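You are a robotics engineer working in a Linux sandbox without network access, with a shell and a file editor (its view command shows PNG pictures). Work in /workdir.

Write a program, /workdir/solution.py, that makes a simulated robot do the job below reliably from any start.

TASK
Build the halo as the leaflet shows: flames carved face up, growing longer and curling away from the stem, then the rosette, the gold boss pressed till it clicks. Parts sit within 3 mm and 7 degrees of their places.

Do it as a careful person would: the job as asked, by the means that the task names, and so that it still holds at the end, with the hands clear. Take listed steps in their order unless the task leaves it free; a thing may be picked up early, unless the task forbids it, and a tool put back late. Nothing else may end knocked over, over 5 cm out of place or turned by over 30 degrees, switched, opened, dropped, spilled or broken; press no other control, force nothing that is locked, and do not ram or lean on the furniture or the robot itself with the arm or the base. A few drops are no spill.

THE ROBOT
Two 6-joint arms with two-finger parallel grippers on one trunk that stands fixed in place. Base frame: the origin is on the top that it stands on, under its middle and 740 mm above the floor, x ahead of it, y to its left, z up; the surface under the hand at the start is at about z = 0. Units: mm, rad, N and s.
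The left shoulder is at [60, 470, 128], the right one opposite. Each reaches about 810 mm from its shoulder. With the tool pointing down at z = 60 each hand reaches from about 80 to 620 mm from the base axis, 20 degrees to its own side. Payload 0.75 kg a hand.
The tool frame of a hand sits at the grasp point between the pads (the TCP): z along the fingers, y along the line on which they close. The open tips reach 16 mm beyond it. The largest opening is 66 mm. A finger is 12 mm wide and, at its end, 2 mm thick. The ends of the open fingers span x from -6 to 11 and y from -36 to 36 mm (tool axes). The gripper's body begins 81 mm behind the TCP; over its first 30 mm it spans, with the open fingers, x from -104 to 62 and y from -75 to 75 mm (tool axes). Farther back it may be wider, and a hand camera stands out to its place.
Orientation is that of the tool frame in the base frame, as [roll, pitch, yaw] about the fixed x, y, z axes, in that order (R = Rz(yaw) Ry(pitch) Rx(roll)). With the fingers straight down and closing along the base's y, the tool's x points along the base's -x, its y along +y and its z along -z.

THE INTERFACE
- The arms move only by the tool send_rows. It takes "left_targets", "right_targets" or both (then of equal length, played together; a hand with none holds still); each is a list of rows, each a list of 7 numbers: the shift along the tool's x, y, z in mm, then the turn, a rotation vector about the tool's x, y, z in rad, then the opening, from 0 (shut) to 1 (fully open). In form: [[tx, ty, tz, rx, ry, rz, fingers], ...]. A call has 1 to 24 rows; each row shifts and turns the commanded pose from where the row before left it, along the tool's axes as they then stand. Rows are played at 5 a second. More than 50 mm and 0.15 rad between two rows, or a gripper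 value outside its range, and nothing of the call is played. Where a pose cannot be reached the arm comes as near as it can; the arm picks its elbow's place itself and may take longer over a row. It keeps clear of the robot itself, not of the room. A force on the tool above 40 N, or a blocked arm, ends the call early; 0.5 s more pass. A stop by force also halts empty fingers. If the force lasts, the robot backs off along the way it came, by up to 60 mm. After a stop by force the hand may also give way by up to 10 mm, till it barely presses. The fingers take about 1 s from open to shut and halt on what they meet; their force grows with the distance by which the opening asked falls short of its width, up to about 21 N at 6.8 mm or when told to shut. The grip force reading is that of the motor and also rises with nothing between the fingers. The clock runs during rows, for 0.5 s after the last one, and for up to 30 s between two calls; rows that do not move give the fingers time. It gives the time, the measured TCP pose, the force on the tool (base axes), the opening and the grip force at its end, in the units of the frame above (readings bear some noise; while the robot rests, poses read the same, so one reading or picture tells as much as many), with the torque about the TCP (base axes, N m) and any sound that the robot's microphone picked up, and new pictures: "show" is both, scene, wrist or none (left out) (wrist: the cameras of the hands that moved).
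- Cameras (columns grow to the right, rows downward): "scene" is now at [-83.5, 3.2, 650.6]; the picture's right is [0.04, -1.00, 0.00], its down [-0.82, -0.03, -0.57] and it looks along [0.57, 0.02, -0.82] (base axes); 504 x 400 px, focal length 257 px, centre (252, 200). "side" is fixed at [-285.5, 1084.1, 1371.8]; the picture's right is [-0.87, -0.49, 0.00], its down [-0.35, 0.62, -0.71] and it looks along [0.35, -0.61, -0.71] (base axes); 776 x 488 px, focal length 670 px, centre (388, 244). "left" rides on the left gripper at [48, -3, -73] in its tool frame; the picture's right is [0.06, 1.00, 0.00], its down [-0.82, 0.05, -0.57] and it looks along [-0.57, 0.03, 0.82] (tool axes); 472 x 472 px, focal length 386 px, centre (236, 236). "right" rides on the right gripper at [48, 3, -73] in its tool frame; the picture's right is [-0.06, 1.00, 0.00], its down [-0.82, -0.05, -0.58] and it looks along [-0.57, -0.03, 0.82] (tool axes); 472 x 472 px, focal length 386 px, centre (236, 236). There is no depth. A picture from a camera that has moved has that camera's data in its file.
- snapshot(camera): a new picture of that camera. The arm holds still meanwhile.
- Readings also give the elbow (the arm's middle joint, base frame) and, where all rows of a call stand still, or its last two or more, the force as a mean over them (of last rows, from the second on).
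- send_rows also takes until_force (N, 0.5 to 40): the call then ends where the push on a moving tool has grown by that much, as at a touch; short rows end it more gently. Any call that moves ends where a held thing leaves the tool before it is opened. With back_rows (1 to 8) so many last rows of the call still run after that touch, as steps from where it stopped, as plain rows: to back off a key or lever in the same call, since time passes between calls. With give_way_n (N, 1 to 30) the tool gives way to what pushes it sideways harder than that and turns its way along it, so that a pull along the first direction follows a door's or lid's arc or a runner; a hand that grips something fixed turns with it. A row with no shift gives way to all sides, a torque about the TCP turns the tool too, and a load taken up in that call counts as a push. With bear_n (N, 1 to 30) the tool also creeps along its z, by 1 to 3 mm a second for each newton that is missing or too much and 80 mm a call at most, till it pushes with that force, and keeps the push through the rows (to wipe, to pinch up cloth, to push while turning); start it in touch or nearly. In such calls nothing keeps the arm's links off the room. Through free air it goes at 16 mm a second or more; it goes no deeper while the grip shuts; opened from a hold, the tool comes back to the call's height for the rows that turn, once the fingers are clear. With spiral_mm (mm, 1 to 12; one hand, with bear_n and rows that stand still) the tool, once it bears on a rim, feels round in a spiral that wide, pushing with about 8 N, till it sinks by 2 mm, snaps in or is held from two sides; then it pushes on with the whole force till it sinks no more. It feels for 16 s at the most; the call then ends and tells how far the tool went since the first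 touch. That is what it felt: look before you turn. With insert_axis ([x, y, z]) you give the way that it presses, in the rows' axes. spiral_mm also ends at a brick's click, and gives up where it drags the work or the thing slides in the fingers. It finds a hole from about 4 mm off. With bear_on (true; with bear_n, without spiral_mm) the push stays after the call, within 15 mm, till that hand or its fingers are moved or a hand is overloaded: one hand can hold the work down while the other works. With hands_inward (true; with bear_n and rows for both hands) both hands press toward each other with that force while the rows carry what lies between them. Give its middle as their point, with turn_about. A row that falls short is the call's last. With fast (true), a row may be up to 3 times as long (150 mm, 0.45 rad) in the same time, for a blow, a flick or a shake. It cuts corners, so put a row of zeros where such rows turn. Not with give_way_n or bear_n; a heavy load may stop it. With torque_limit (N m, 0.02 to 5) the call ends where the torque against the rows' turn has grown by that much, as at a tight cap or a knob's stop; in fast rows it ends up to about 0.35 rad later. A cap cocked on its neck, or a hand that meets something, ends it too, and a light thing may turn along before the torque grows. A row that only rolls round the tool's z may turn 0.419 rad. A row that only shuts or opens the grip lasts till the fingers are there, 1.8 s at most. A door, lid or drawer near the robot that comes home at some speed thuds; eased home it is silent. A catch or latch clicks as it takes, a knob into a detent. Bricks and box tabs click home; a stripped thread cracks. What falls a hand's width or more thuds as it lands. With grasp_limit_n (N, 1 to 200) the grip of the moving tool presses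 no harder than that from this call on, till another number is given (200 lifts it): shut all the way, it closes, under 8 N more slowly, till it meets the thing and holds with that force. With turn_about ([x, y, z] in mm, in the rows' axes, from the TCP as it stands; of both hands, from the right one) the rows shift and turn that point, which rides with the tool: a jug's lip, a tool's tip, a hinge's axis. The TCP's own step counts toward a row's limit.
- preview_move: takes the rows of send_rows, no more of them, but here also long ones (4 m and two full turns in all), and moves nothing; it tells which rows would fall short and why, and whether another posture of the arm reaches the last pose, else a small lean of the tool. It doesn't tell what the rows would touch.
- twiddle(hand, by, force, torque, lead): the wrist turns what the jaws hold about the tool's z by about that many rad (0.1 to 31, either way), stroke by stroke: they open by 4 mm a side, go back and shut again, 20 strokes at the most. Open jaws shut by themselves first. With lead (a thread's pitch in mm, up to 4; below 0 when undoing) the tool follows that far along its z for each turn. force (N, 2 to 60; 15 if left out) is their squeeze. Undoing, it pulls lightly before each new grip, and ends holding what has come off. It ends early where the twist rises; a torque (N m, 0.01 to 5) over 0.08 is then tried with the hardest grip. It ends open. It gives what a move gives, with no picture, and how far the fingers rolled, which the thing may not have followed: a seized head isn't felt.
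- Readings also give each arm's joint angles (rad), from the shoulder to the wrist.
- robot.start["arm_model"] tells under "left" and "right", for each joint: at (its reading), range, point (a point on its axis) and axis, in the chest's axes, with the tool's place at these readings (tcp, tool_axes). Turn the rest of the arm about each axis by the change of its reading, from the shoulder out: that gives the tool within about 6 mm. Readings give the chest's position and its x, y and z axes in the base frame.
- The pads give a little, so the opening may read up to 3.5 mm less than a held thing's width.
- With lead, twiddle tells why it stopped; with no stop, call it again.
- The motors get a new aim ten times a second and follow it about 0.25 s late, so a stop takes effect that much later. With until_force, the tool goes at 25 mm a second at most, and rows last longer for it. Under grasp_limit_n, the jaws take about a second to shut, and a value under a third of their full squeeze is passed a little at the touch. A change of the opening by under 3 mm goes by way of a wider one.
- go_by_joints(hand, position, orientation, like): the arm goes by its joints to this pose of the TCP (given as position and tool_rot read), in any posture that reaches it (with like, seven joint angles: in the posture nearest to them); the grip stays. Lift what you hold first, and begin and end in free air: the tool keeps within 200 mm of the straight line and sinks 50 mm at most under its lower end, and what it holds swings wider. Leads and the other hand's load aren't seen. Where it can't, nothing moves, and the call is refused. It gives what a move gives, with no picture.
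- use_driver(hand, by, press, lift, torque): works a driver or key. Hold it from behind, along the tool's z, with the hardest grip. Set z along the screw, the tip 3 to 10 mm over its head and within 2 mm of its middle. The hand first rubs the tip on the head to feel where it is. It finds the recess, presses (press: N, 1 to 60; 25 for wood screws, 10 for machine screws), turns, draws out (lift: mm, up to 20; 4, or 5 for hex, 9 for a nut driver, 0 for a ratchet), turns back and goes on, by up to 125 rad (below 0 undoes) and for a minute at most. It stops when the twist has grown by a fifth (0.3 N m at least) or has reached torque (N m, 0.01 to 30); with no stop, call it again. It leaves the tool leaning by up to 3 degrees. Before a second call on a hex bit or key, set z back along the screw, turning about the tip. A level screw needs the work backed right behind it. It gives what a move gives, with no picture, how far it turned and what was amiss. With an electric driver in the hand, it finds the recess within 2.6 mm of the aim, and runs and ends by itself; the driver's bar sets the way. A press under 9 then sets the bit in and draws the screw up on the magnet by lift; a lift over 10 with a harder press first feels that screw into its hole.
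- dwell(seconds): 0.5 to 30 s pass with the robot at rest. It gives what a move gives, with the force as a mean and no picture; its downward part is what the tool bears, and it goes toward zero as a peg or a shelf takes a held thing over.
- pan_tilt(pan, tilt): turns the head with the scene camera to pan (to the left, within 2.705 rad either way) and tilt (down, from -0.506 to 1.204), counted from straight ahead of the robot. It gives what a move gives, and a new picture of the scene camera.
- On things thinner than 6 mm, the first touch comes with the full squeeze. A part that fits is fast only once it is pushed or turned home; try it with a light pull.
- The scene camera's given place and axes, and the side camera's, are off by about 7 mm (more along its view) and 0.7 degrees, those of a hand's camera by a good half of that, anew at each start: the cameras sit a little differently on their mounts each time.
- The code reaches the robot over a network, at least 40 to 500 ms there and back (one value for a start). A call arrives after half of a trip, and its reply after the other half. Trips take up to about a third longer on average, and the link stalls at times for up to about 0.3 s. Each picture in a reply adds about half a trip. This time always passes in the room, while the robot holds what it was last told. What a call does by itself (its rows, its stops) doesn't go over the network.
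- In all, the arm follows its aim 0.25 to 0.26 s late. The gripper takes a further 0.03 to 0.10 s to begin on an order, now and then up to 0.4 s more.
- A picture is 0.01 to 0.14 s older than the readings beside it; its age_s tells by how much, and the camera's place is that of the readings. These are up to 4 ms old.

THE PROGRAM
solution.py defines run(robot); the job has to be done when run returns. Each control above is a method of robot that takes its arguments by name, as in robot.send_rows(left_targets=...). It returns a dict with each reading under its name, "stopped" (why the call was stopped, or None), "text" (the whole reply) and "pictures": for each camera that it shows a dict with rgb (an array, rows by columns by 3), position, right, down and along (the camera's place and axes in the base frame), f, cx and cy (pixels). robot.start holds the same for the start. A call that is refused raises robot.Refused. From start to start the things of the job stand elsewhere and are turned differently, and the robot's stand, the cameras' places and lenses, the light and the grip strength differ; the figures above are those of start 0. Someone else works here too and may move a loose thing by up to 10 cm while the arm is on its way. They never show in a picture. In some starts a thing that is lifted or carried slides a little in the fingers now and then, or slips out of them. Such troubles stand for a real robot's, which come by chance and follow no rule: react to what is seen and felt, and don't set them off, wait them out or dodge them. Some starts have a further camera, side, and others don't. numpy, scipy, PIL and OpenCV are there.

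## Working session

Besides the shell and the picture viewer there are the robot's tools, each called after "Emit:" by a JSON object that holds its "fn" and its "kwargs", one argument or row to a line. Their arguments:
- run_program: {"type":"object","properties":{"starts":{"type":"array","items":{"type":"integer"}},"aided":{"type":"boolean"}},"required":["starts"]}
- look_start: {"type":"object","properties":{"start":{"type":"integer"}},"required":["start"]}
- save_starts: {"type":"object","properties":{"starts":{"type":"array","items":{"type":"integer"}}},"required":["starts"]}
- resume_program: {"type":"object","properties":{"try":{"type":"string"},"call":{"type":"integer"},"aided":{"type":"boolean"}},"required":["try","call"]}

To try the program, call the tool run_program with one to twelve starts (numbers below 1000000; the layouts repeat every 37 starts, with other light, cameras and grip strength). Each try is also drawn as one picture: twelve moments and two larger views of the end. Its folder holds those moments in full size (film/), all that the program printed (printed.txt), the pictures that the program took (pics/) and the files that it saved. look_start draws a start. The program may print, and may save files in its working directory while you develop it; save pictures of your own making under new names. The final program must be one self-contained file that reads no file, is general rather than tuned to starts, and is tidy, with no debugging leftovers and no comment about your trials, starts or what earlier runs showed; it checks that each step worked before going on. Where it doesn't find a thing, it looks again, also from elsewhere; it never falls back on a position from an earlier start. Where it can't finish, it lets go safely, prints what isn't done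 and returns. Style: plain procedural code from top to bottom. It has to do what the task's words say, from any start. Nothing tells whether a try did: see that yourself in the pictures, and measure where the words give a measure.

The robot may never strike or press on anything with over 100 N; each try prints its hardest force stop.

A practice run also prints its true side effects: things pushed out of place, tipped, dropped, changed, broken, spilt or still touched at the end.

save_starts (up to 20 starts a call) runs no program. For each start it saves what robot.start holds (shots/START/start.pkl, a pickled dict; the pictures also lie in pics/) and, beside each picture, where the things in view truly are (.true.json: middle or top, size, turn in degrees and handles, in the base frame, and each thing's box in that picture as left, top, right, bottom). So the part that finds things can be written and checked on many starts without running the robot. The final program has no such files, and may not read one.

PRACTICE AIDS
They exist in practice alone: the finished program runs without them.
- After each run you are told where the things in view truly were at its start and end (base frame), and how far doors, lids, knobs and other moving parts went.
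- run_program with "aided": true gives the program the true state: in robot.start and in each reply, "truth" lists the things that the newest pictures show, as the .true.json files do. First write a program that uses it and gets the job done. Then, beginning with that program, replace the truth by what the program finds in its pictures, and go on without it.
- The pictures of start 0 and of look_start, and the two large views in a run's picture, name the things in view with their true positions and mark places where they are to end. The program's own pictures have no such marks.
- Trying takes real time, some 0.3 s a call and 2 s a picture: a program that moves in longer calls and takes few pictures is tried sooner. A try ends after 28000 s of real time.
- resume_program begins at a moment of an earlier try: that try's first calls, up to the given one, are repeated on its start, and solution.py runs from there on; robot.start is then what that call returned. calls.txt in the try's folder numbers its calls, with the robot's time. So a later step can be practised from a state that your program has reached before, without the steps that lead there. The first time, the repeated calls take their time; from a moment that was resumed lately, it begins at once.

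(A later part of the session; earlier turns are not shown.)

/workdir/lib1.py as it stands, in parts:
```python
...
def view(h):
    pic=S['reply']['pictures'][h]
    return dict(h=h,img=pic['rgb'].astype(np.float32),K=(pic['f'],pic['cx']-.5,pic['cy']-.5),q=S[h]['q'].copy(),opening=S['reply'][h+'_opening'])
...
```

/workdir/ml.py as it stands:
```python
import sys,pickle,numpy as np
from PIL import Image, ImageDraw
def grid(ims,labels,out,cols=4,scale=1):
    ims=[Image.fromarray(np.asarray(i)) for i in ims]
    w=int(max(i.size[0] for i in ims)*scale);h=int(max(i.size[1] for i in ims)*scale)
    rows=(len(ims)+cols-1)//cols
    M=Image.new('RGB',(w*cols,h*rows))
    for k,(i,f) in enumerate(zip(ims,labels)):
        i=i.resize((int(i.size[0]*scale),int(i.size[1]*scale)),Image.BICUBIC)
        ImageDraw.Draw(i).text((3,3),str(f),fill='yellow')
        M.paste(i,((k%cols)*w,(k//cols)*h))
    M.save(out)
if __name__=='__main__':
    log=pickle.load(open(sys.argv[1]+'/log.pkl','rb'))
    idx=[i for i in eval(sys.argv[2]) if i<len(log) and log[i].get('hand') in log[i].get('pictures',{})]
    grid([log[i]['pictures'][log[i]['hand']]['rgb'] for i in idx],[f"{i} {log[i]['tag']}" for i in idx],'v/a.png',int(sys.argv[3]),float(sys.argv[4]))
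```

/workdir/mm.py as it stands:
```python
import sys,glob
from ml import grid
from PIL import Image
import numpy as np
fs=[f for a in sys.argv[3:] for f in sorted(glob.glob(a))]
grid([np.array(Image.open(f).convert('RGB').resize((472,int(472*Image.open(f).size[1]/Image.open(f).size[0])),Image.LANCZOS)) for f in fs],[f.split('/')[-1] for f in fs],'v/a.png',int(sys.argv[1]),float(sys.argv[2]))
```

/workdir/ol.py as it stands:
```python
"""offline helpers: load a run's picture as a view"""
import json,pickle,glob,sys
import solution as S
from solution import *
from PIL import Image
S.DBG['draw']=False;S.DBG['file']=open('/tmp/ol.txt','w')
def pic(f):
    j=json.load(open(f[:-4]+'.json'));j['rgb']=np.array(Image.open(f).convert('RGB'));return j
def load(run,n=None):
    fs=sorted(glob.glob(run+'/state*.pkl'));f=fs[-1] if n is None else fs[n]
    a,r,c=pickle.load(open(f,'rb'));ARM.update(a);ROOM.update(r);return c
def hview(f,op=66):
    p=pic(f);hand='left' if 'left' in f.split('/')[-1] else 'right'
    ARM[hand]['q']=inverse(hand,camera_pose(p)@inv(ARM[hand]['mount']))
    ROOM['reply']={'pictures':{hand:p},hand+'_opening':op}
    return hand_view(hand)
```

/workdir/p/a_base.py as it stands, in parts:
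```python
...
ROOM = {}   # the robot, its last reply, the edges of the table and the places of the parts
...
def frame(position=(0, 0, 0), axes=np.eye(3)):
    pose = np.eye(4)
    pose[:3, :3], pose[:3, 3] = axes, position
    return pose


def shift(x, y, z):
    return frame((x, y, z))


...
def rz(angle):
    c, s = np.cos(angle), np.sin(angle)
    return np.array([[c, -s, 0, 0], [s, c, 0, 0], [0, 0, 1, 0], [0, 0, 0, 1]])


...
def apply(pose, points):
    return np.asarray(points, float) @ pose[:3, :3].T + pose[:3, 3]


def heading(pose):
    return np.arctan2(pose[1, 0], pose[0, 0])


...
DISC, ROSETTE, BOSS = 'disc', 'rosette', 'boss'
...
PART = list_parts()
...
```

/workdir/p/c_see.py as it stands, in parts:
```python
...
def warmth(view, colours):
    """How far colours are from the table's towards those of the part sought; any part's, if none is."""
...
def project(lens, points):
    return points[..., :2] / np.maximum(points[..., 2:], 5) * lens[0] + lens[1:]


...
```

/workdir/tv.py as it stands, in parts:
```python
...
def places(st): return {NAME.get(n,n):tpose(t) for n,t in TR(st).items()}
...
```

```bash
cd /workdir && for d in runs/027* runs/028*; do echo $d; grep "   cal " $d/log.txt | awk '{printf "%s ", $2}'; echo; grep "   disc " $d/log.txt | sed 's/   disc//' | awk '{gsub(/\[/,""); printf "(%s,%s,%s|%s) ", $3,$4,$5,$9}'; echo; done
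```

```text
runs/027_start0
0.02 0.53 0.55 0.66 0.65 0.6 0.57 0.69 0.69 0.68 0.87 0.97 1.03 1.1 1.18 1.17 1.15 1.13 
(-9.2,-8.3,-1.1|2.7]) (4.8,-2.3,-0.9|0.1]) (-1.5,0.4,0.2|-0.0]) (-0.2,-0.0,0.7|-0.0]) (-0.3,0.0,0.1|-0.0]) (8.4,-8.2,-3.9|-3.3]) (4.0,-2.4,0.3|0.1]) (-0.3,-0.3,0.5|0.3]) (0.5,-0.0,0.6|-0.0]) (0.3,0.1,0.2|0.0]) (-1.2,-0.0,-3.1|0.1]) (0.3,-0.6,-1.9|-0.1]) (-0.5,-0.3,-1.7|0.1]) (-0.4,0.2,-1.4|0.1]) (-0.1,0.2,-1.8|0.0]) (-1.8,-3.5,-0.2|0.2]) (-0.7,-0.0,-0.3|-0.0]) (0.0,-0.5,0.4|0.0]) (0.0,-0.4,0.4|0.0]) 
runs/027_start11
0.0 0.22 0.22 0.2 0.23 0.24 0.22 0.23 0.27 0.27 0.27 0.29 0.31 0.31 0.36 0.37 0.39 0.42 
(9.4,-2.8,-2.6|4.9]) (-4.7,1.4,0.5|0.0]) (-1.5,-1.7,-0.0|-0.2]) (0.2,0.0,-0.0|0.0]) (0.2,0.1,0.1|0.0]) (7.5,-2.2,-0.5|-6.8]) (-4.8,1.0,0.4|0.1]) (0.3,0.7,-0.0|0.1]) (-0.1,0.5,-0.1|-0.0]) (-0.2,-0.0,0.1|0.0]) (-1.6,0.1,-0.2|0.0]) (0.2,0.3,0.3|0.0]) (-0.1,-0.3,0.2|0.0]) (-0.3,-0.0,-0.2|-0.0]) (-0.2,-0.0,-0.0|0.0]) (1.7,-0.4,0.1|0.0]) (0.2,-0.1,0.3|-0.1]) (0.2,-0.3,0.2|0.0]) (0.2,-0.1,0.3|0.0]) 
runs/027_start24
0.08 0.09 0.46 0.45 0.44 0.4 0.4 0.51 0.59 0.58 0.57 0.57 0.58 0.57 0.65 0.65 0.65 0.66 
(8.8,-18.9,-2.1|-1.5]) (1.6,4.2,0.3|0.2]) (1.5,-1.4,0.3|0.2]) (0.1,-0.4,0.0|0.0]) (0.1,0.2,0.2|0.0]) (27.8,-1.7,-1.7|2.2]) (1.3,-3.8,-1.7|-0.2]) (0.6,-2.7,-0.8|-0.1]) (-0.2,-0.6,0.8|-0.0]) (-0.0,0.3,0.2|-0.0]) (-1.0,0.8,-1.5|-0.3]) (-0.4,-1.4,-0.2|0.1]) (-0.1,0.3,-0.1|0.0]) (0.3,-0.5,0.1|-0.0]) (0.2,-0.1,-0.1|-0.0]) (0.7,1.2,-0.2|-0.2]) (0.4,-0.0,-0.4|0.0]) (0.2,0.1,0.2|-0.0]) (-0.0,0.5,0.2|0.0]) 
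runs/027_start5
0.03 0.33 0.52 0.57 0.59 0.54 0.51 0.51 0.52 0.51 0.49 0.51 0.49 0.5 0.57 0.67 0.69 0.75 
(17.0,7.0,-5.0|0.2]) (-2.7,-4.7,1.1|-0.1]) (2.0,-1.9,-1.0|-0.0]) (-0.2,0.6,0.5|-0.0]) (-0.3,-0.1,-0.3|-0.0]) (-4.9,-8.0,-4.2|1.3]) (4.1,-1.8,0.5|0.1]) (-2.2,-1.9,0.5|-0.1]) (0.4,0.1,0.5|-0.0]) (-0.1,0.0,-0.2|-0.1]) (1.0,-1.4,-0.9|0.3]) (0.0,-0.3,0.1|-0.0]) (-0.1,-0.4,0.1|-0.1]) (0.2,-0.3,0.1|-0.0]) (-0.1,0.2,-0.3|-0.0]) (-0.5,0.6,-0.7|-0.2]) (-0.1,0.7,-1.3|-0.0]) (0.5,0.3,-0.3|0.0]) (0.3,0.3,-1.2|0.1]) 
runs/028_start1
0.02 0.18 0.27 0.48 0.52 0.48 0.46 0.45 0.44 0.43 0.5 0.65 0.71 0.77 0.76 0.74 0.73 0.72 
(-4.7,4.0,7.7|-2.1]) (0.8,-1.4,-0.6|-0.1]) (-0.9,1.5,0.2|0.3]) (0.2,0.4,-0.0|0.0]) (0.0,-0.2,0.1|-0.0]) (3.9,3.4,0.7|1.3]) (-0.1,-0.4,-0.2|-0.2]) (0.5,0.5,-0.2|0.0]) (-0.1,-0.3,0.4|-0.0]) (-0.1,0.1,0.1|0.0]) (1.9,2.5,-1.6|0.2]) (-0.2,-0.8,0.7|-0.0]) (-0.6,-0.5,1.2|-0.0]) (-0.4,0.1,0.8|-0.0]) (-0.4,0.4,1.0|-0.0]) (0.4,0.7,-0.1|-0.0]) (-0.0,0.0,-0.3|-0.0]) (0.2,-0.2,-0.1|-0.0]) (-0.1,0.2,-0.2|-0.0]) 
runs/028_start10
0.15 0.66 0.99 1.0 0.93 0.85 0.8 0.75 0.72 0.69 
(13.4,0.3,-9.7|2.5]) (1.6,3.3,-0.4|0.5]) (-9.3,-6.6,-1.8|-0.2]) (0.1,0.5,0.6|0.1]) (0.3,0.1,0.3|-0.0]) (16.7,0.0,1.9|1.0]) (1.4,2.0,-1.1|-0.1]) (-2.1,-0.8,-0.4|0.1]) (0.2,0.2,0.2|0.0]) (-0.1,-0.0,0.1|-0.0]) (2.6,-0.4,-0.3|0.2]) (22.0,3.3,-34.1|1.1]) (37.5,-4.5,-13.7|-11.2]) (31.1,5.7,-16.0|-8.2]) (35.3,4.4,11.2|-0.4]) (31.7,8.5,8.3|-3.3]) (28.3,14.0,-3.8|0.7]) (32.4,11.4,-22.4|-4.1]) (29.7,18.9,-21.0|-1.6]) (-1.2,-2.6,0.9|-1.2]) (3.5,1.1,-0.3|-0.2]) 
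runs/028_start12
0.03 0.34 0.46 0.97 1.87 2.36 2.24 2.1 
(16.1,0.9,-1.8|3.4]) (-2.5,-3.2,-0.8|0.3]) (-1.3,-0.1,-0.3|0.0]) (-28.7,-10.5,-14.8|6.0]) (-43.7,-3.6,1.6|5.0]) (-68.2,-36.3,4.7|7.5]) (-11.7,-22.8,0.7|-0.4]) (-11.3,2.7,1.5|0.9]) (3.5,-3.9,0.4|0.0]) (-0.5,-0.2,0.2|0.1]) (-12.5,7.0,1.5|8.9]) 
runs/028_start13
0.14 1.18 1.09 1.13 1.06 0.98 0.92 0.9 0.89 0.86 0.85 0.84 0.83 0.82 0.83 0.84 0.82 0.81 
(0.6,-2.1,-0.0|-3.9]) (-2.7,5.7,-0.0|-0.7]) (1.4,2.0,0.8|-0.3]) (-0.5,-0.5,1.0|-0.1]) (-0.4,0.2,-0.1|0.0]) (3.5,-21.1,-1.5|-2.9]) (3.4,-3.5,0.7|0.1]) (-1.1,0.0,-0.1|0.0]) (0.3,-0.1,-0.4|0.1]) (0.1,0.5,-0.2|0.1]) (-0.4,0.3,-0.1|-0.2]) (-0.4,1.4,0.4|-0.1]) (0.1,-0.2,-0.0|-0.1]) (0.3,-0.2,0.4|0.1]) (0.4,-0.2,-0.1|0.1]) (-0.1,-1.0,0.2|0.0]) (0.1,-0.5,0.3|-0.1]) (-0.2,-0.0,-0.0|0.1]) (-0.2,-0.3,-0.3|0.0]) 
runs/028_start14
0.17 0.32 0.73 0.92 0.84 0.77 0.78 0.86 0.85 0.88 0.88 0.87 0.87 0.84 0.85 0.84 0.85 0.86 
(21.0,-21.4,0.2|5.1]) (-7.2,-2.3,-0.5|-0.2]) (-1.8,2.2,-0.5|-0.0]) (0.1,0.0,1.1|-0.1]) (0.3,-0.2,0.2|0.0]) (19.0,6.2,-1.5|2.2]) (-1.5,-1.6,1.2|0.3]) (-1.1,1.4,1.0|0.1]) (-0.1,-0.5,0.3|0.1]) (0.1,-0.1,-0.0|-0.0]) (0.5,1.3,-1.1|-0.1]) (0.7,-0.9,0.7|-0.0]) (0.1,0.4,0.3|-0.0]) (0.0,0.4,0.4|-0.0]) (0.0,0.1,0.2|0.0]) (-0.8,0.6,0.1|0.0]) (-0.1,0.1,0.1|0.0]) (-0.2,-0.1,0.2|0.0]) (0.1,0.1,0.5|0.0]) 
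runs/028_start15
0.04 0.33 0.37 0.68 0.89 0.84 0.94 0.94 0.9 0.89 0.85 0.83 0.88 0.85 0.83 0.81 0.8 0.79 
(-20.2,4.5,1.1|-2.0]) (0.7,0.1,0.6|-0.1]) (-0.3,-0.6,0.4|0.0]) (0.1,-0.4,-0.2|0.0]) (0.1,0.3,-0.8|0.1]) (-5.2,-0.4,8.8|-1.9]) (0.5,-5.0,0.2|-0.1]) (1.4,1.6,0.9|-0.2]) (0.1,0.4,0.3|-0.0]) (0.2,0.2,0.6|-0.0]) (-0.7,-0.9,-0.5|-0.2]) (-0.0,0.2,0.0|0.1]) (-0.1,-0.3,0.3|0.0]) (0.0,0.3,0.1|-0.0]) (0.1,-0.1,0.3|-0.0]) (-0.4,0.0,-0.1|0.0]) (0.0,0.2,-0.1|-0.1]) (-0.1,0.2,-0.2|0.0]) (-0.5,-0.1,0.1|0.1]) 
runs/028_start2
0.07 0.34 0.44 0.57 0.56 0.51 0.61 0.61 0.63 0.63 0.6 0.61 0.61 0.6 0.64 0.63 0.69 0.7 
(25.2,20.2,-8.2|-1.7]) (-4.5,6.6,1.5|0.3]) (0.6,-2.3,0.1|-0.2]) (-0.4,0.0,-0.3|0.0]) (-0.3,0.0,0.1|0.0]) (9.9,5.5,0.5|-1.9]) (-7.6,-3.9,-0.5|-0.0]) (-2.0,-2.2,0.5|-0.2]) (0.7,-0.5,0.5|0.1]) (0.3,0.1,0.3|0.0]) (0.1,1.0,-1.2|-0.1]) (-0.9,-2.1,0.2|0.1]) (-0.2,-0.1,-0.2|-0.2]) (0.3,-0.3,0.1|0.1]) (0.1,0.1,-0.2|0.0]) (0.6,1.3,-0.5|-0.0]) (0.3,0.2,-0.2|0.1]) (-0.1,0.2,-0.2|-0.0]) (0.2,0.4,0.2|0.0]) 
runs/028_start3
0.02 0.16 0.25 0.31 0.31 0.29 0.3 0.45 0.49 0.51 
(6.1,1.1,2.4|-0.8]) (0.8,3.3,-0.8|0.0]) (-1.1,0.7,0.1|0.2]) (-0.1,0.1,-0.2|0.0]) (0.0,-0.0,-0.1|-0.0]) (-11.0,14.0,-0.5|-1.3]) (1.4,-4.3,0.2|-0.3]) (-1.6,2.9,0.8|0.3]) (0.3,0.3,-0.2|0.1]) (0.3,-0.2,0.4|0.0]) 
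runs/028_start4
0.1 0.17 0.19 0.43 0.44 0.42 0.39 0.41 0.47 0.48 0.51 0.51 0.53 0.55 0.63 0.68 0.69 0.71 
(-6.2,-13.8,-1.7|-0.9]) (0.0,1.1,0.0|0.2]) (-1.1,-0.4,-0.3|0.0]) (0.5,0.5,0.2|-0.0]) (-0.2,0.1,-0.3|-0.0]) (22.7,-13.9,-6.4|-1.6]) (-7.6,2.7,1.3|0.2]) (2.4,-0.8,-0.1|-0.2]) (0.0,-0.2,-0.3|0.1]) (0.3,-0.2,0.3|0.0]) (0.3,1.5,0.4|0.1]) (-0.2,-1.8,0.6|0.0]) (0.2,0.1,0.2|0.0]) (0.0,-0.3,0.5|0.0]) (0.2,0.3,0.1|-0.1]) (-0.4,2.1,0.4|0.0]) (0.0,1.0,0.5|-0.0]) (-0.1,0.1,0.5|0.0]) (0.2,0.1,0.6|0.0]) 
runs/028_start7
0.05 0.16 0.14 0.23 0.32 0.3 0.3 0.3 0.32 0.34 0.32 0.33 0.33 0.35 0.36 0.37 0.37 0.37 
(3.1,7.3,-3.3|3.1]) (1.5,2.7,1.8|-0.1]) (-2.5,-1.6,-0.1|-0.1]) (-0.2,0.3,0.2|-0.0]) (-0.0,0.2,0.5|-0.0]) (-7.7,11.7,7.3|3.0]) (-1.0,-0.1,-0.6|-0.1]) (-2.4,-0.2,-0.8|0.0]) (0.4,0.3,0.2|-0.0]) (0.0,0.2,-0.2|-0.0]) (-2.5,2.3,-0.1|0.1]) (0.4,-0.0,0.0|-0.1]) (-0.3,0.2,-0.2|0.0]) (-0.3,-0.0,0.0|0.0]) (-0.2,-0.0,0.1|-0.0]) (-0.6,-0.3,0.2|0.0]) (-0.0,-0.5,0.1|0.1]) (-0.4,-0.1,0.0|0.0]) (-0.0,0.2,-0.2|0.0]) 
runs/028_start8
0.14 0.56 0.81 0.95 0.89 0.82 0.79 0.87 0.84 0.8 0.8 0.8 0.8 0.82 1.02 1.06 1.06 1.08 
(0.5,-26.2,-5.6|5.3]) (6.5,-10.2,-1.7|1.4]) (4.4,9.0,0.3|-0.2]) (-0.2,-0.0,0.8|0.1]) (0.1,0.0,0.4|-0.1]) (-10.7,-25.5,-0.7|2.8]) (-3.4,2.8,-0.9|-0.0]) (0.9,1.5,0.5|-0.4]) (-0.5,-0.4,0.1|0.0]) (-0.0,0.2,0.1|0.0]) (-3.6,0.9,-2.2|-0.1]) (1.6,-0.5,-0.9|0.2]) (-0.0,-0.0,0.2|-0.1]) (0.1,0.3,-0.7|0.1]) (-0.7,0.6,-0.1|-0.1]) (-2.8,-3.1,0.3|0.0]) (-0.7,-1.3,0.4|-0.0]) (-0.2,-0.9,-0.4|-0.0]) (0.7,-0.6,-0.5|-0.1]) 
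runs/028_start9
0.01 0.37 0.46 0.47 0.52 0.48 0.5 0.58 0.61 0.62 0.62 0.6 0.63 0.64 0.68 0.67 0.67 0.66 
(21.5,-2.0,-3.7|-4.1]) (-4.1,0.4,0.5|-0.5]) (-7.1,1.0,-0.9|-0.2]) (0.2,0.2,0.2|-0.0]) (0.2,0.2,-0.2|0.0]) (11.9,-11.0,1.2|0.8]) (-0.8,1.5,3.1|-0.6]) (-1.1,-0.5,0.5|-0.1]) (0.5,-0.3,0.1|-0.0]) (-0.1,0.2,-0.0|-0.1]) (-0.4,1.3,-1.0|0.0]) (0.0,-0.9,0.4|-0.0]) (0.0,0.1,0.2|0.0]) (0.2,0.8,0.3|0.0]) (-0.1,0.4,-0.2|0.0]) (-1.2,0.5,-0.1|0.0]) (-0.3,-0.2,0.0|-0.0]) (-0.6,0.2,0.0|0.0]) (-0.1,0.2,-0.2|-0.0]) 
```

```bash
cd /workdir && P=runs/028_start14/pics; python3 mm.py 2 1.7 $P/328_right.png $P/362_right.png $P/342_*.png $P/343_*.png; ls $P | sed -n 190,260p | tr '\n' ' '
```

```text
202_right.png 204_right.json 204_right.png 205_right.json 205_right.png 206_right.json 206_right.png 207_right.json 207_right.png 208_right.json 208_right.png 209_right.json 209_right.png 212_right.json 212_right.png 214_right.json 214_right.png 215_right.json 215_right.png 216_right.json 216_right.png 217_right.json 217_right.png 218_right.json 218_right.png 219_right.json 219_right.png 220_right.json 220_right.png 226_right.json 226_right.png 227_right.json 227_right.png 228_right.json 228_right.png 229_right.json 229_right.png 230_right.json 230_right.png 231_right.json 231_right.png 232_right.json 232_right.png 233_right.json 233_right.png 235_right.json 235_right.png 238_right.json 238_right.png 240_scene.json 240_scene.png 242_left.json 242_left.png 245_left.json 245_left.png 246_left.json 246_left.png 251_left.json 251_left.png 252_left.json 252_left.png 254_left.json 254_left.png 255_left.json 255_left.png 256_left.json 256_left.png 257_left.json 257_left.png 258_left.json 258_left.png 
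```

View /workdir/v/a.png

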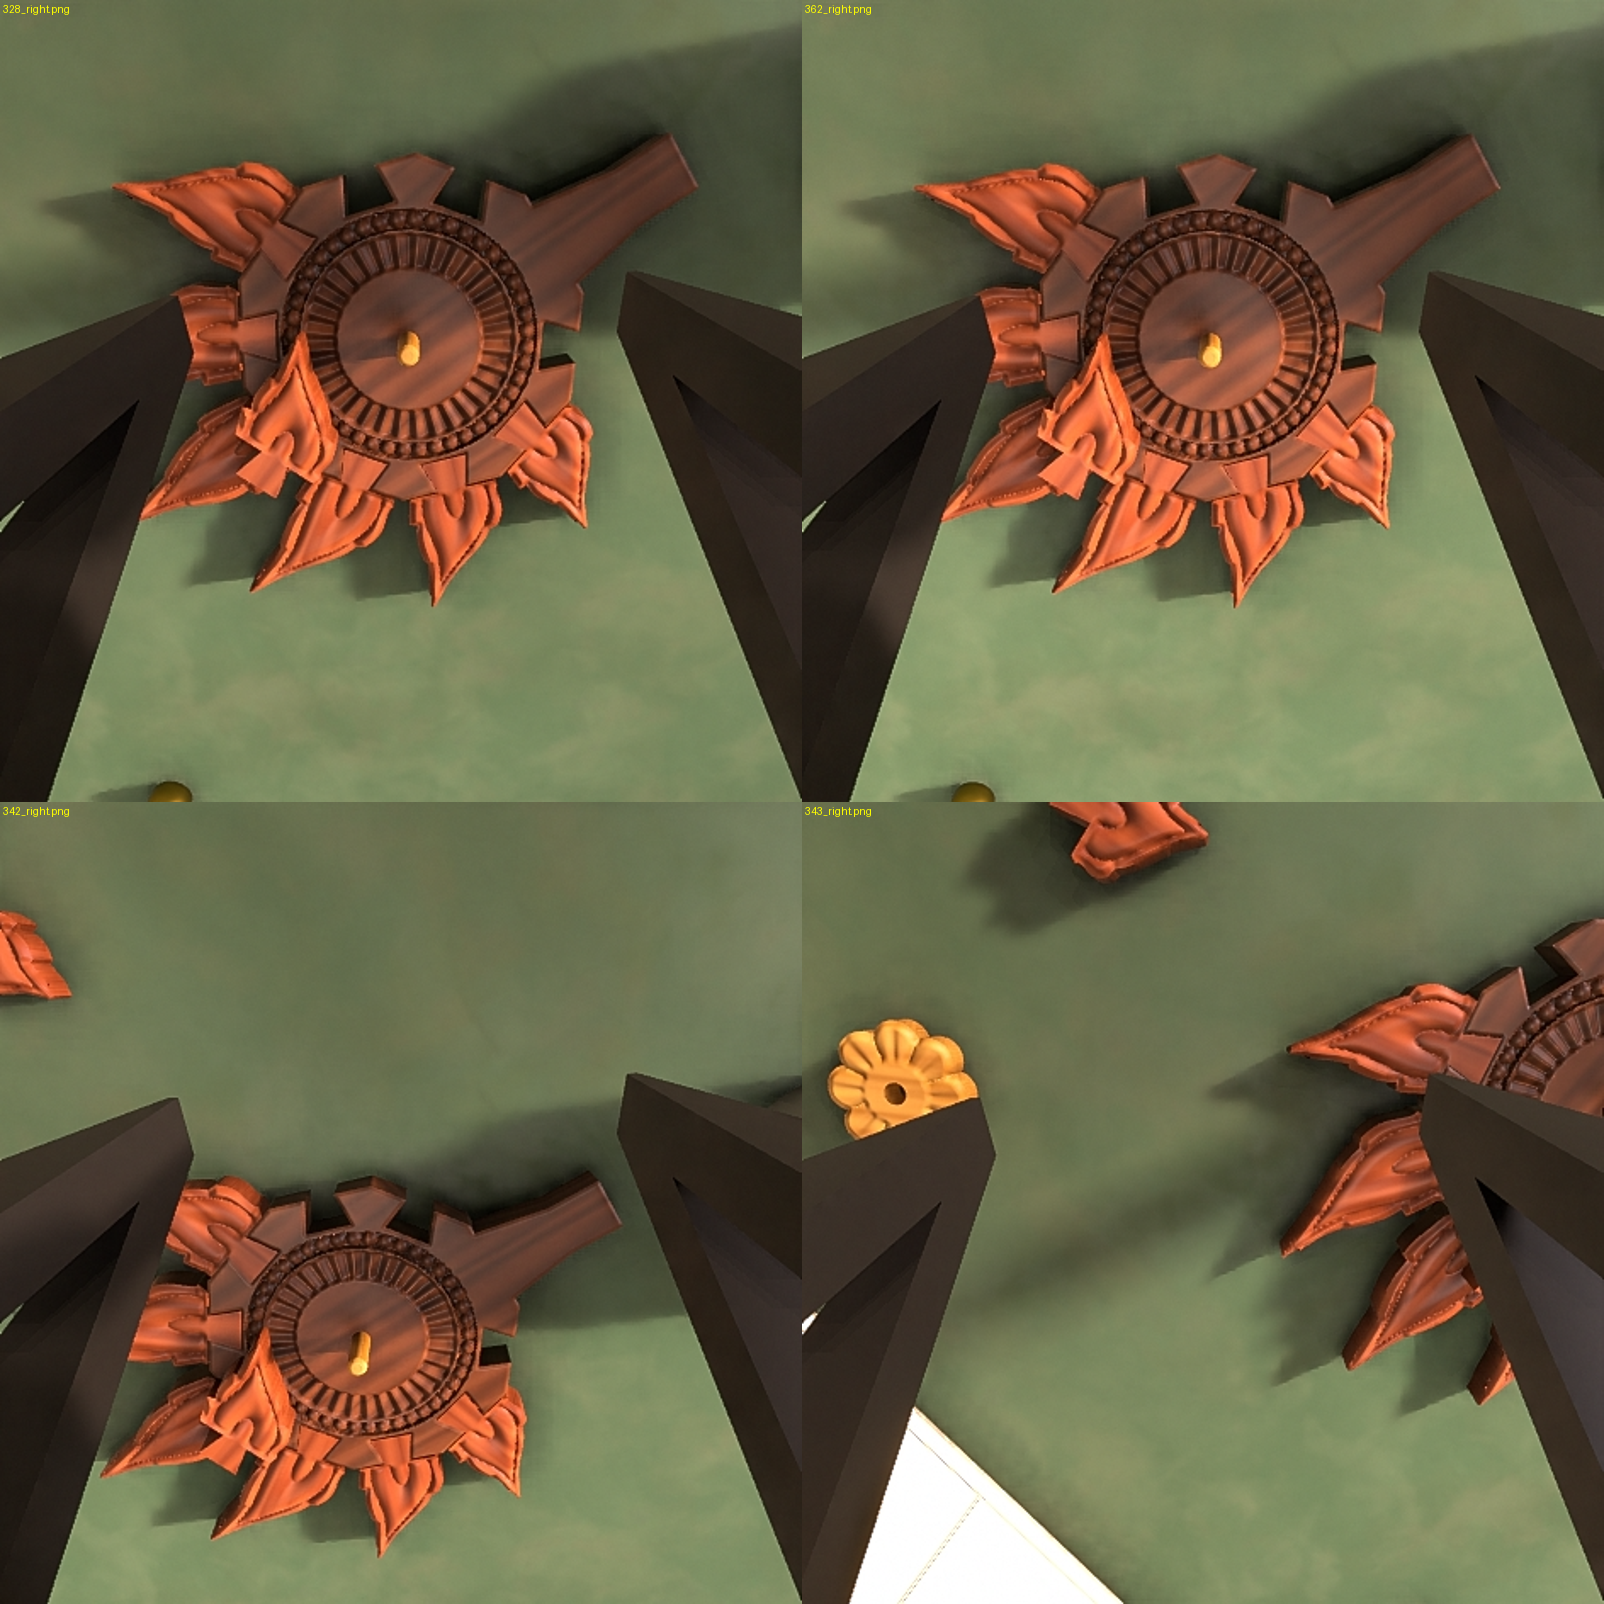

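```bash
cd /workdir && cat e9.py r3.py | head -60; grep -n "STOP" runs/028_start14/log.txt | head; grep -v miss runs/028_start14/log.txt | awk '/pick right short/{f=1} f{print; n++} n>30{exit}' | cut -c1-200; ls runs/028_start14/*.pkl
```

```text
_dbg_call=dbg_call
BASEKEYS=None
def dbg_call(hand,r,complete):
    global BASEKEYS
    _dbg_call(hand,r,complete)
    if BASEKEYS is None: BASEKEYS=set(r)|set(ROOM['robot'].start)
    if set(r)-BASEKEYS: dbg_note('## NEWKEYS',{k:r[k] for k in set(r)-BASEKEYS})
    if DBG.get('full'): open('full.txt','a').write('--- %d\n%s\n'%(DBG['calls'],r['text']))
def pull(hand):
    disc=ROOM['at'][DISC]
    grasp=min(grasps(BOSS),key=lambda g:strain(hand,place_of(BOSS,disc)@g))
    pose=place_of(BOSS,disc)@grasp
    ARM[hand]['grip']=40
    travel(hand,lifted(pose,30),look=True,still=4);see_halo(hand,BOSS)
    pose=place_of(BOSS,ROOM['at'][DISC])@grasp
    move(hand,lifted(pose,1),6);set_grip(hand,0)
    for k in (6,12,18):
        move(hand,lifted(pose,k),3,look=True,still=3);say('pull',k,dbg_tell(BOSS),dbg_tell(DISC))
    move(hand,lifted(pose,0),3,look=True,still=3);say('down',dbg_tell(BOSS),dbg_tell(DISC))
    return pose
def build():
    if not (find_disc() and survey([ROSETTE,BOSS]) and set_out_disc()): return ORDER
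    add(ROSETTE)
    DBG['full']=1
    survey([BOSS]);disc=ROOM['at'][DISC]
    for _ in range(3):
        plan=plan_fitting(BOSS,ROOM['at'][BOSS],disc)
        if plan: break
        set_aside(BOSS);survey([BOSS])
    hand=plan[0]
    pick(hand,BOSS,plan[1])
    turns=easiest_turns(hand,BOSS,ARM[hand]['grasp'],ROOM['at'][DISC])
    insert(hand,BOSS,turns);say('inserted',dbg_tell(BOSS))
    let_go(hand,BOSS,5,look=True)
    pull(hand)
    press_to_click(hand)
    let_go(hand,BOSS,5,look=True)
    pull(hand)
    r=ROOM['robot'].send_rows(**{hand+'_targets':[[0,0,0,0,0,0,0]]*15},bear_n=30,show='wrist');dbg_call(hand,r,True)
    r=ROOM['robot'].send_rows(**{hand+'_targets':[[0,0,-8,0,0,0,0.6]]*6},show='wrist');dbg_call(hand,r,True)
    ARM[hand]['hold']=None;ARM[hand]['q']=ARM[hand]['aim']=inverse(hand,read_pose(r,hand))
    return []
from lib1 import *
from ml import grid
import json,glob
ims=[];nm=[]
mx=0
for st in range(37):
    s=pickle.load(open(f'shots/{st}/start.pkl','rb'))
    for h in HANDS:
        d=abs(inverse(h,read_pose(s,h))-np.array(s[h+'_joint angles'])[[0,1,3,4,5,6]]).max();mx=max(mx,d)
        if d>.05: print(st,h,inverse(h,read_pose(s,h)),s[h+'_joint angles'])
        j=json.load(open(f'shots/{st}/pics/000_{h}.true.json'));j=j if isinstance(j,list) else j.get('things',j)
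        for t in j:
            if t['name'] in('gold boss','lotus rosette','bud finial') and 'box' in t:
                b=t['box'];c=((b[0]+b[2])//2,(b[1]+b[3])//2)
                if min(b[:2])<=0 or max(b[2:])>=471: continue
                im=cv2.getRectSubPix(s['pictures'][h]['rgb'],(80,80),(float(c[0]),float(c[1])));f=cv2.GaussianBlur(im.astype(np.float32),(0,0),.8)
                a=green(f);bb=(f[...,1]-f[...,2])/(f[...,1]+f[...,2]+12)
                a0=np.percentile(a,70);b0=np.percentile(bb,30)
818:273 l t928 [248.2 -43.6  51.3] F [7.2, -21.6, -0.2] op 0.3   STOP stopped in row 24 (left hand): the held thing left the tool; the commanded pose is now the measured one 
## 267 pick right short flame left [16.0 1.2 18.5 | 0.0 0.0 0.0]
268 l t912 [313.5 450.5 212.6] F [-0.9, -0.7, -0.2] op 43.6    
269 l t916 [450.8 384.9  31.4] F [1.4, -0.2, 4.4] op 57.4 P   
   sight right short flame 203 0.98 [-0.5 0.1 -0.9 | -0.4 0.1 -0.7]
270 l t919 [450.9 385.9   0.9] F [1.8, -0.1, 4.7] op 57.4    
271 l t921 [450. 386.   1.] F [-0.1, -0.7, 7.4] op 38.4    
272 l t923 [448.6 385.9  34.8] F [-0.3, -0.3, -6.7] op 38.4 P   
   hold 157 0.91 [0.3 0.6 0.1 | 0.3 0.8 0.2] vs grasp [-0.5 -0.0 0.8 | 0.3 0.9 0.3]
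## 272 insert right short flame left
273 l t928 [248.2 -43.6  51.3] F [7.2, -21.6, -0.2] op 0.3   STOP stopped in row 24 (left hand): the held thing left the tool; the commanded pose is now the measured one 
## 273 put right short flame left [443.2 374.5 0.0 | 0.0 0.0 51.7]
274 l t933 [315.4 454.1 214.5] F [8.0, -0.5, 3.7] op 0.3    
275 head
   head sees halo [0.2 2.9 -0.5 | 0.0 0.0 -0.0]
## 275 sweep [443.2 374.5   0. ] [('right short flame', ([258.0, 14.0, 24.0], -145.0, 'tilt', 0, [16.0, 32.0]))]
276 l t935 [312.8 450.8 213.2] F [-4.4, 0.8, -3.3] op 0.3    
277 l t939 [410.3 386.5 157.1] F [-10.2, 3.3, -2.8] op 66.1 P   
## 277 sweep [192.6  -1.7   7.5] [('right short flame', ([258.0, 14.0, 24.0], -145.0, 'tilt', 0, [16.0, 32.0]))]
278 l t941 [317.1 450.5 212.2] F [8.4, -1.7, 4.0] op 66.1    
279 r t942 [ 312.4 -449.8  212.2] F [-2.7, 1.0, -2.8] op 44.6    
280 r t947 [187.4 -36.6 165.1] F [-3.6, -13.8, -4.9] op 66.1 P   
## 280 sweep [ 557. -323.    7.] [('right short flame', ([258.0, 14.0, 24.0], -145.0, 'tilt', 0, [16.0, 32.0]))]
281 r t952 [ 495.8 -344.7  152.3] F [10.2, 2.9, -0.3] op 66.1 P   
   like right tiny flame 0.54 0.0 0 [ 550.6 -323.6    0. ]
   like left tiny flame 0.54 0.0 0 [ 549.1 -329.     0. ]
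   like boss 0.46 0.0 0 [ 557.1 -328.2    0. ]
   make out right short flame 0.41 0.0 1 [547.0 -334.1 0.8 | -0.0 -0.1 0.1]
   make out right short flame 0.44 0.0 0 [565.5 -333.3 -0.3 | -0.0 -0.0 127.5]
   make out right short flame 0.42 0.0 0 [561.8 -317.4 0.7 | 0.0 0.0 -120.0]
   make out right short flame 0.46 0.0 0 [550.1 -325.1 2.6 | -0.0 -0.0 -30.0]
## 281 sweep [231.7 455.1   7. ] [('right short flame', ([258.0, 14.0, 24.0], -145.0, 'tilt', 0, [16.0, 32.0]))]
runs/028_start14/state065.pkl
runs/028_start14/state101.pkl
runs/028_start14/state138.pkl
runs/028_start14/state194.pkl
runs/028_start14/state215.pkl
runs/028_start14/state245.pkl
runs/028_start14/state265.pkl
```

```bash
cd /workdir && cat > /tmp/tr.py <<'EOF'
from ol import *
def trace(view, name, places, reach, angles, dump=False):
    part, step = PART[name], 0.7
    span = np.arange(-reach - 55, reach + 55, step)
    grid = np.stack(np.meshgrid(span, span, [0.]), -1)[:, :, 0] + [*places[:2], 16 + 13.6]
    pixels = project(view['lens'], apply(inv(view['pose']), grid)).astype(np.float32)
    image = cv2.remap(view['smooth'], pixels, None, cv2.INTER_LINEAR, borderMode=cv2.BORDER_REPLICATE)
    shown = cv2.remap(1 - view['hidden'], pixels, None, cv2.INTER_NEAREST)
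    down, right = np.gradient(np.log(image + 20), axis=(0, 1))
    field = ((right + 1j * down) ** 2).sum(2)
    field = shown * field / (abs(field) + TAU ** 2)
    field = cv2.GaussianBlur(np.dstack([field.real, field.imag]).astype(np.float32), (0, 0), 1)
    table = (shown * (warmth(view, image) < 0.12)).astype(np.float32)
    top = (part['points'][:, 2] > 13) & (abs(part['ways'][:, 2]) < 0.7)
    res = []
    for angle in angles:
        pose = rz(angle) @ frame(-part['centre'])
        columns, rows = np.round(apply(pose, part['points'][top])[:, :2] / step).astype(int).T + 78
        ways = (part['ways'][top] @ [1, 1j, 0] * np.exp(1j * angle)) ** 2
        pattern = np.zeros((157, 157, 2), np.float32)
        pattern[rows, columns] = -np.c_[ways.real, ways.imag] / top.sum()
        inside = cv2.fillPoly(np.zeros((157, 157), np.float32), [np.round(apply(pose, part['solids'][0][1])[:, :2] / step).astype(np.int32) + 78], 1)
        score = cv2.matchTemplate(field, pattern, cv2.TM_CCORR) - 1.5 * cv2.matchTemplate(table, inside / inside.sum(), cv2.TM_CCORR)
        _, best, _, (c, r) = cv2.minMaxLoc(score)
        res.append((best, shift(*grid[r + 78, c + 78, :2], 23) @ pose))
    if dump: cv2.imwrite('v/b.png', np.hstack([image[..., ::-1], np.dstack([field[...,0]*127+127,field[...,1]*127+127,table*255])]).astype(np.uint8))
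    return sorted(res, key=lambda r: -r[0])
if __name__=='__main__':
  run='runs/028_start14';load(run)
  name='right short flame'
  for TAU in (0.03,0.06,0.12):
   for f in ('328_right','362_right','342_right'):
    v=hview(f'{run}/pics/{f}.png')
    import time;t=time.time()
    r=trace(v,name,ROOM['at'][DISC][:3,3],130,np.arange(0,2*np.pi,np.pi/40),True)
    print(TAU,f,time.time()-t)
    out=[]
    for s,p in r:
        c=apply(p,PART[name]['centre'])
        if all(norm(c-o)>10 for o in out): out.append(c);print('   %.2f'%s,c,np.degrees(heading(p)).round())
        if len(out)>3:break
EOF
PYTHONPATH=. python3 /tmp/tr.py
```

```text
Traceback (most recent call last):
  File "/tmp/tr.py", line 1, in <module>
    from ol import *
  File "/workdir/ol.py", line 3, in <module>
    import solution as S
  File "/workdir/solution.py", line 6, in <module>
    import cv2
ModuleNotFoundError: No module named 'cv2'
```

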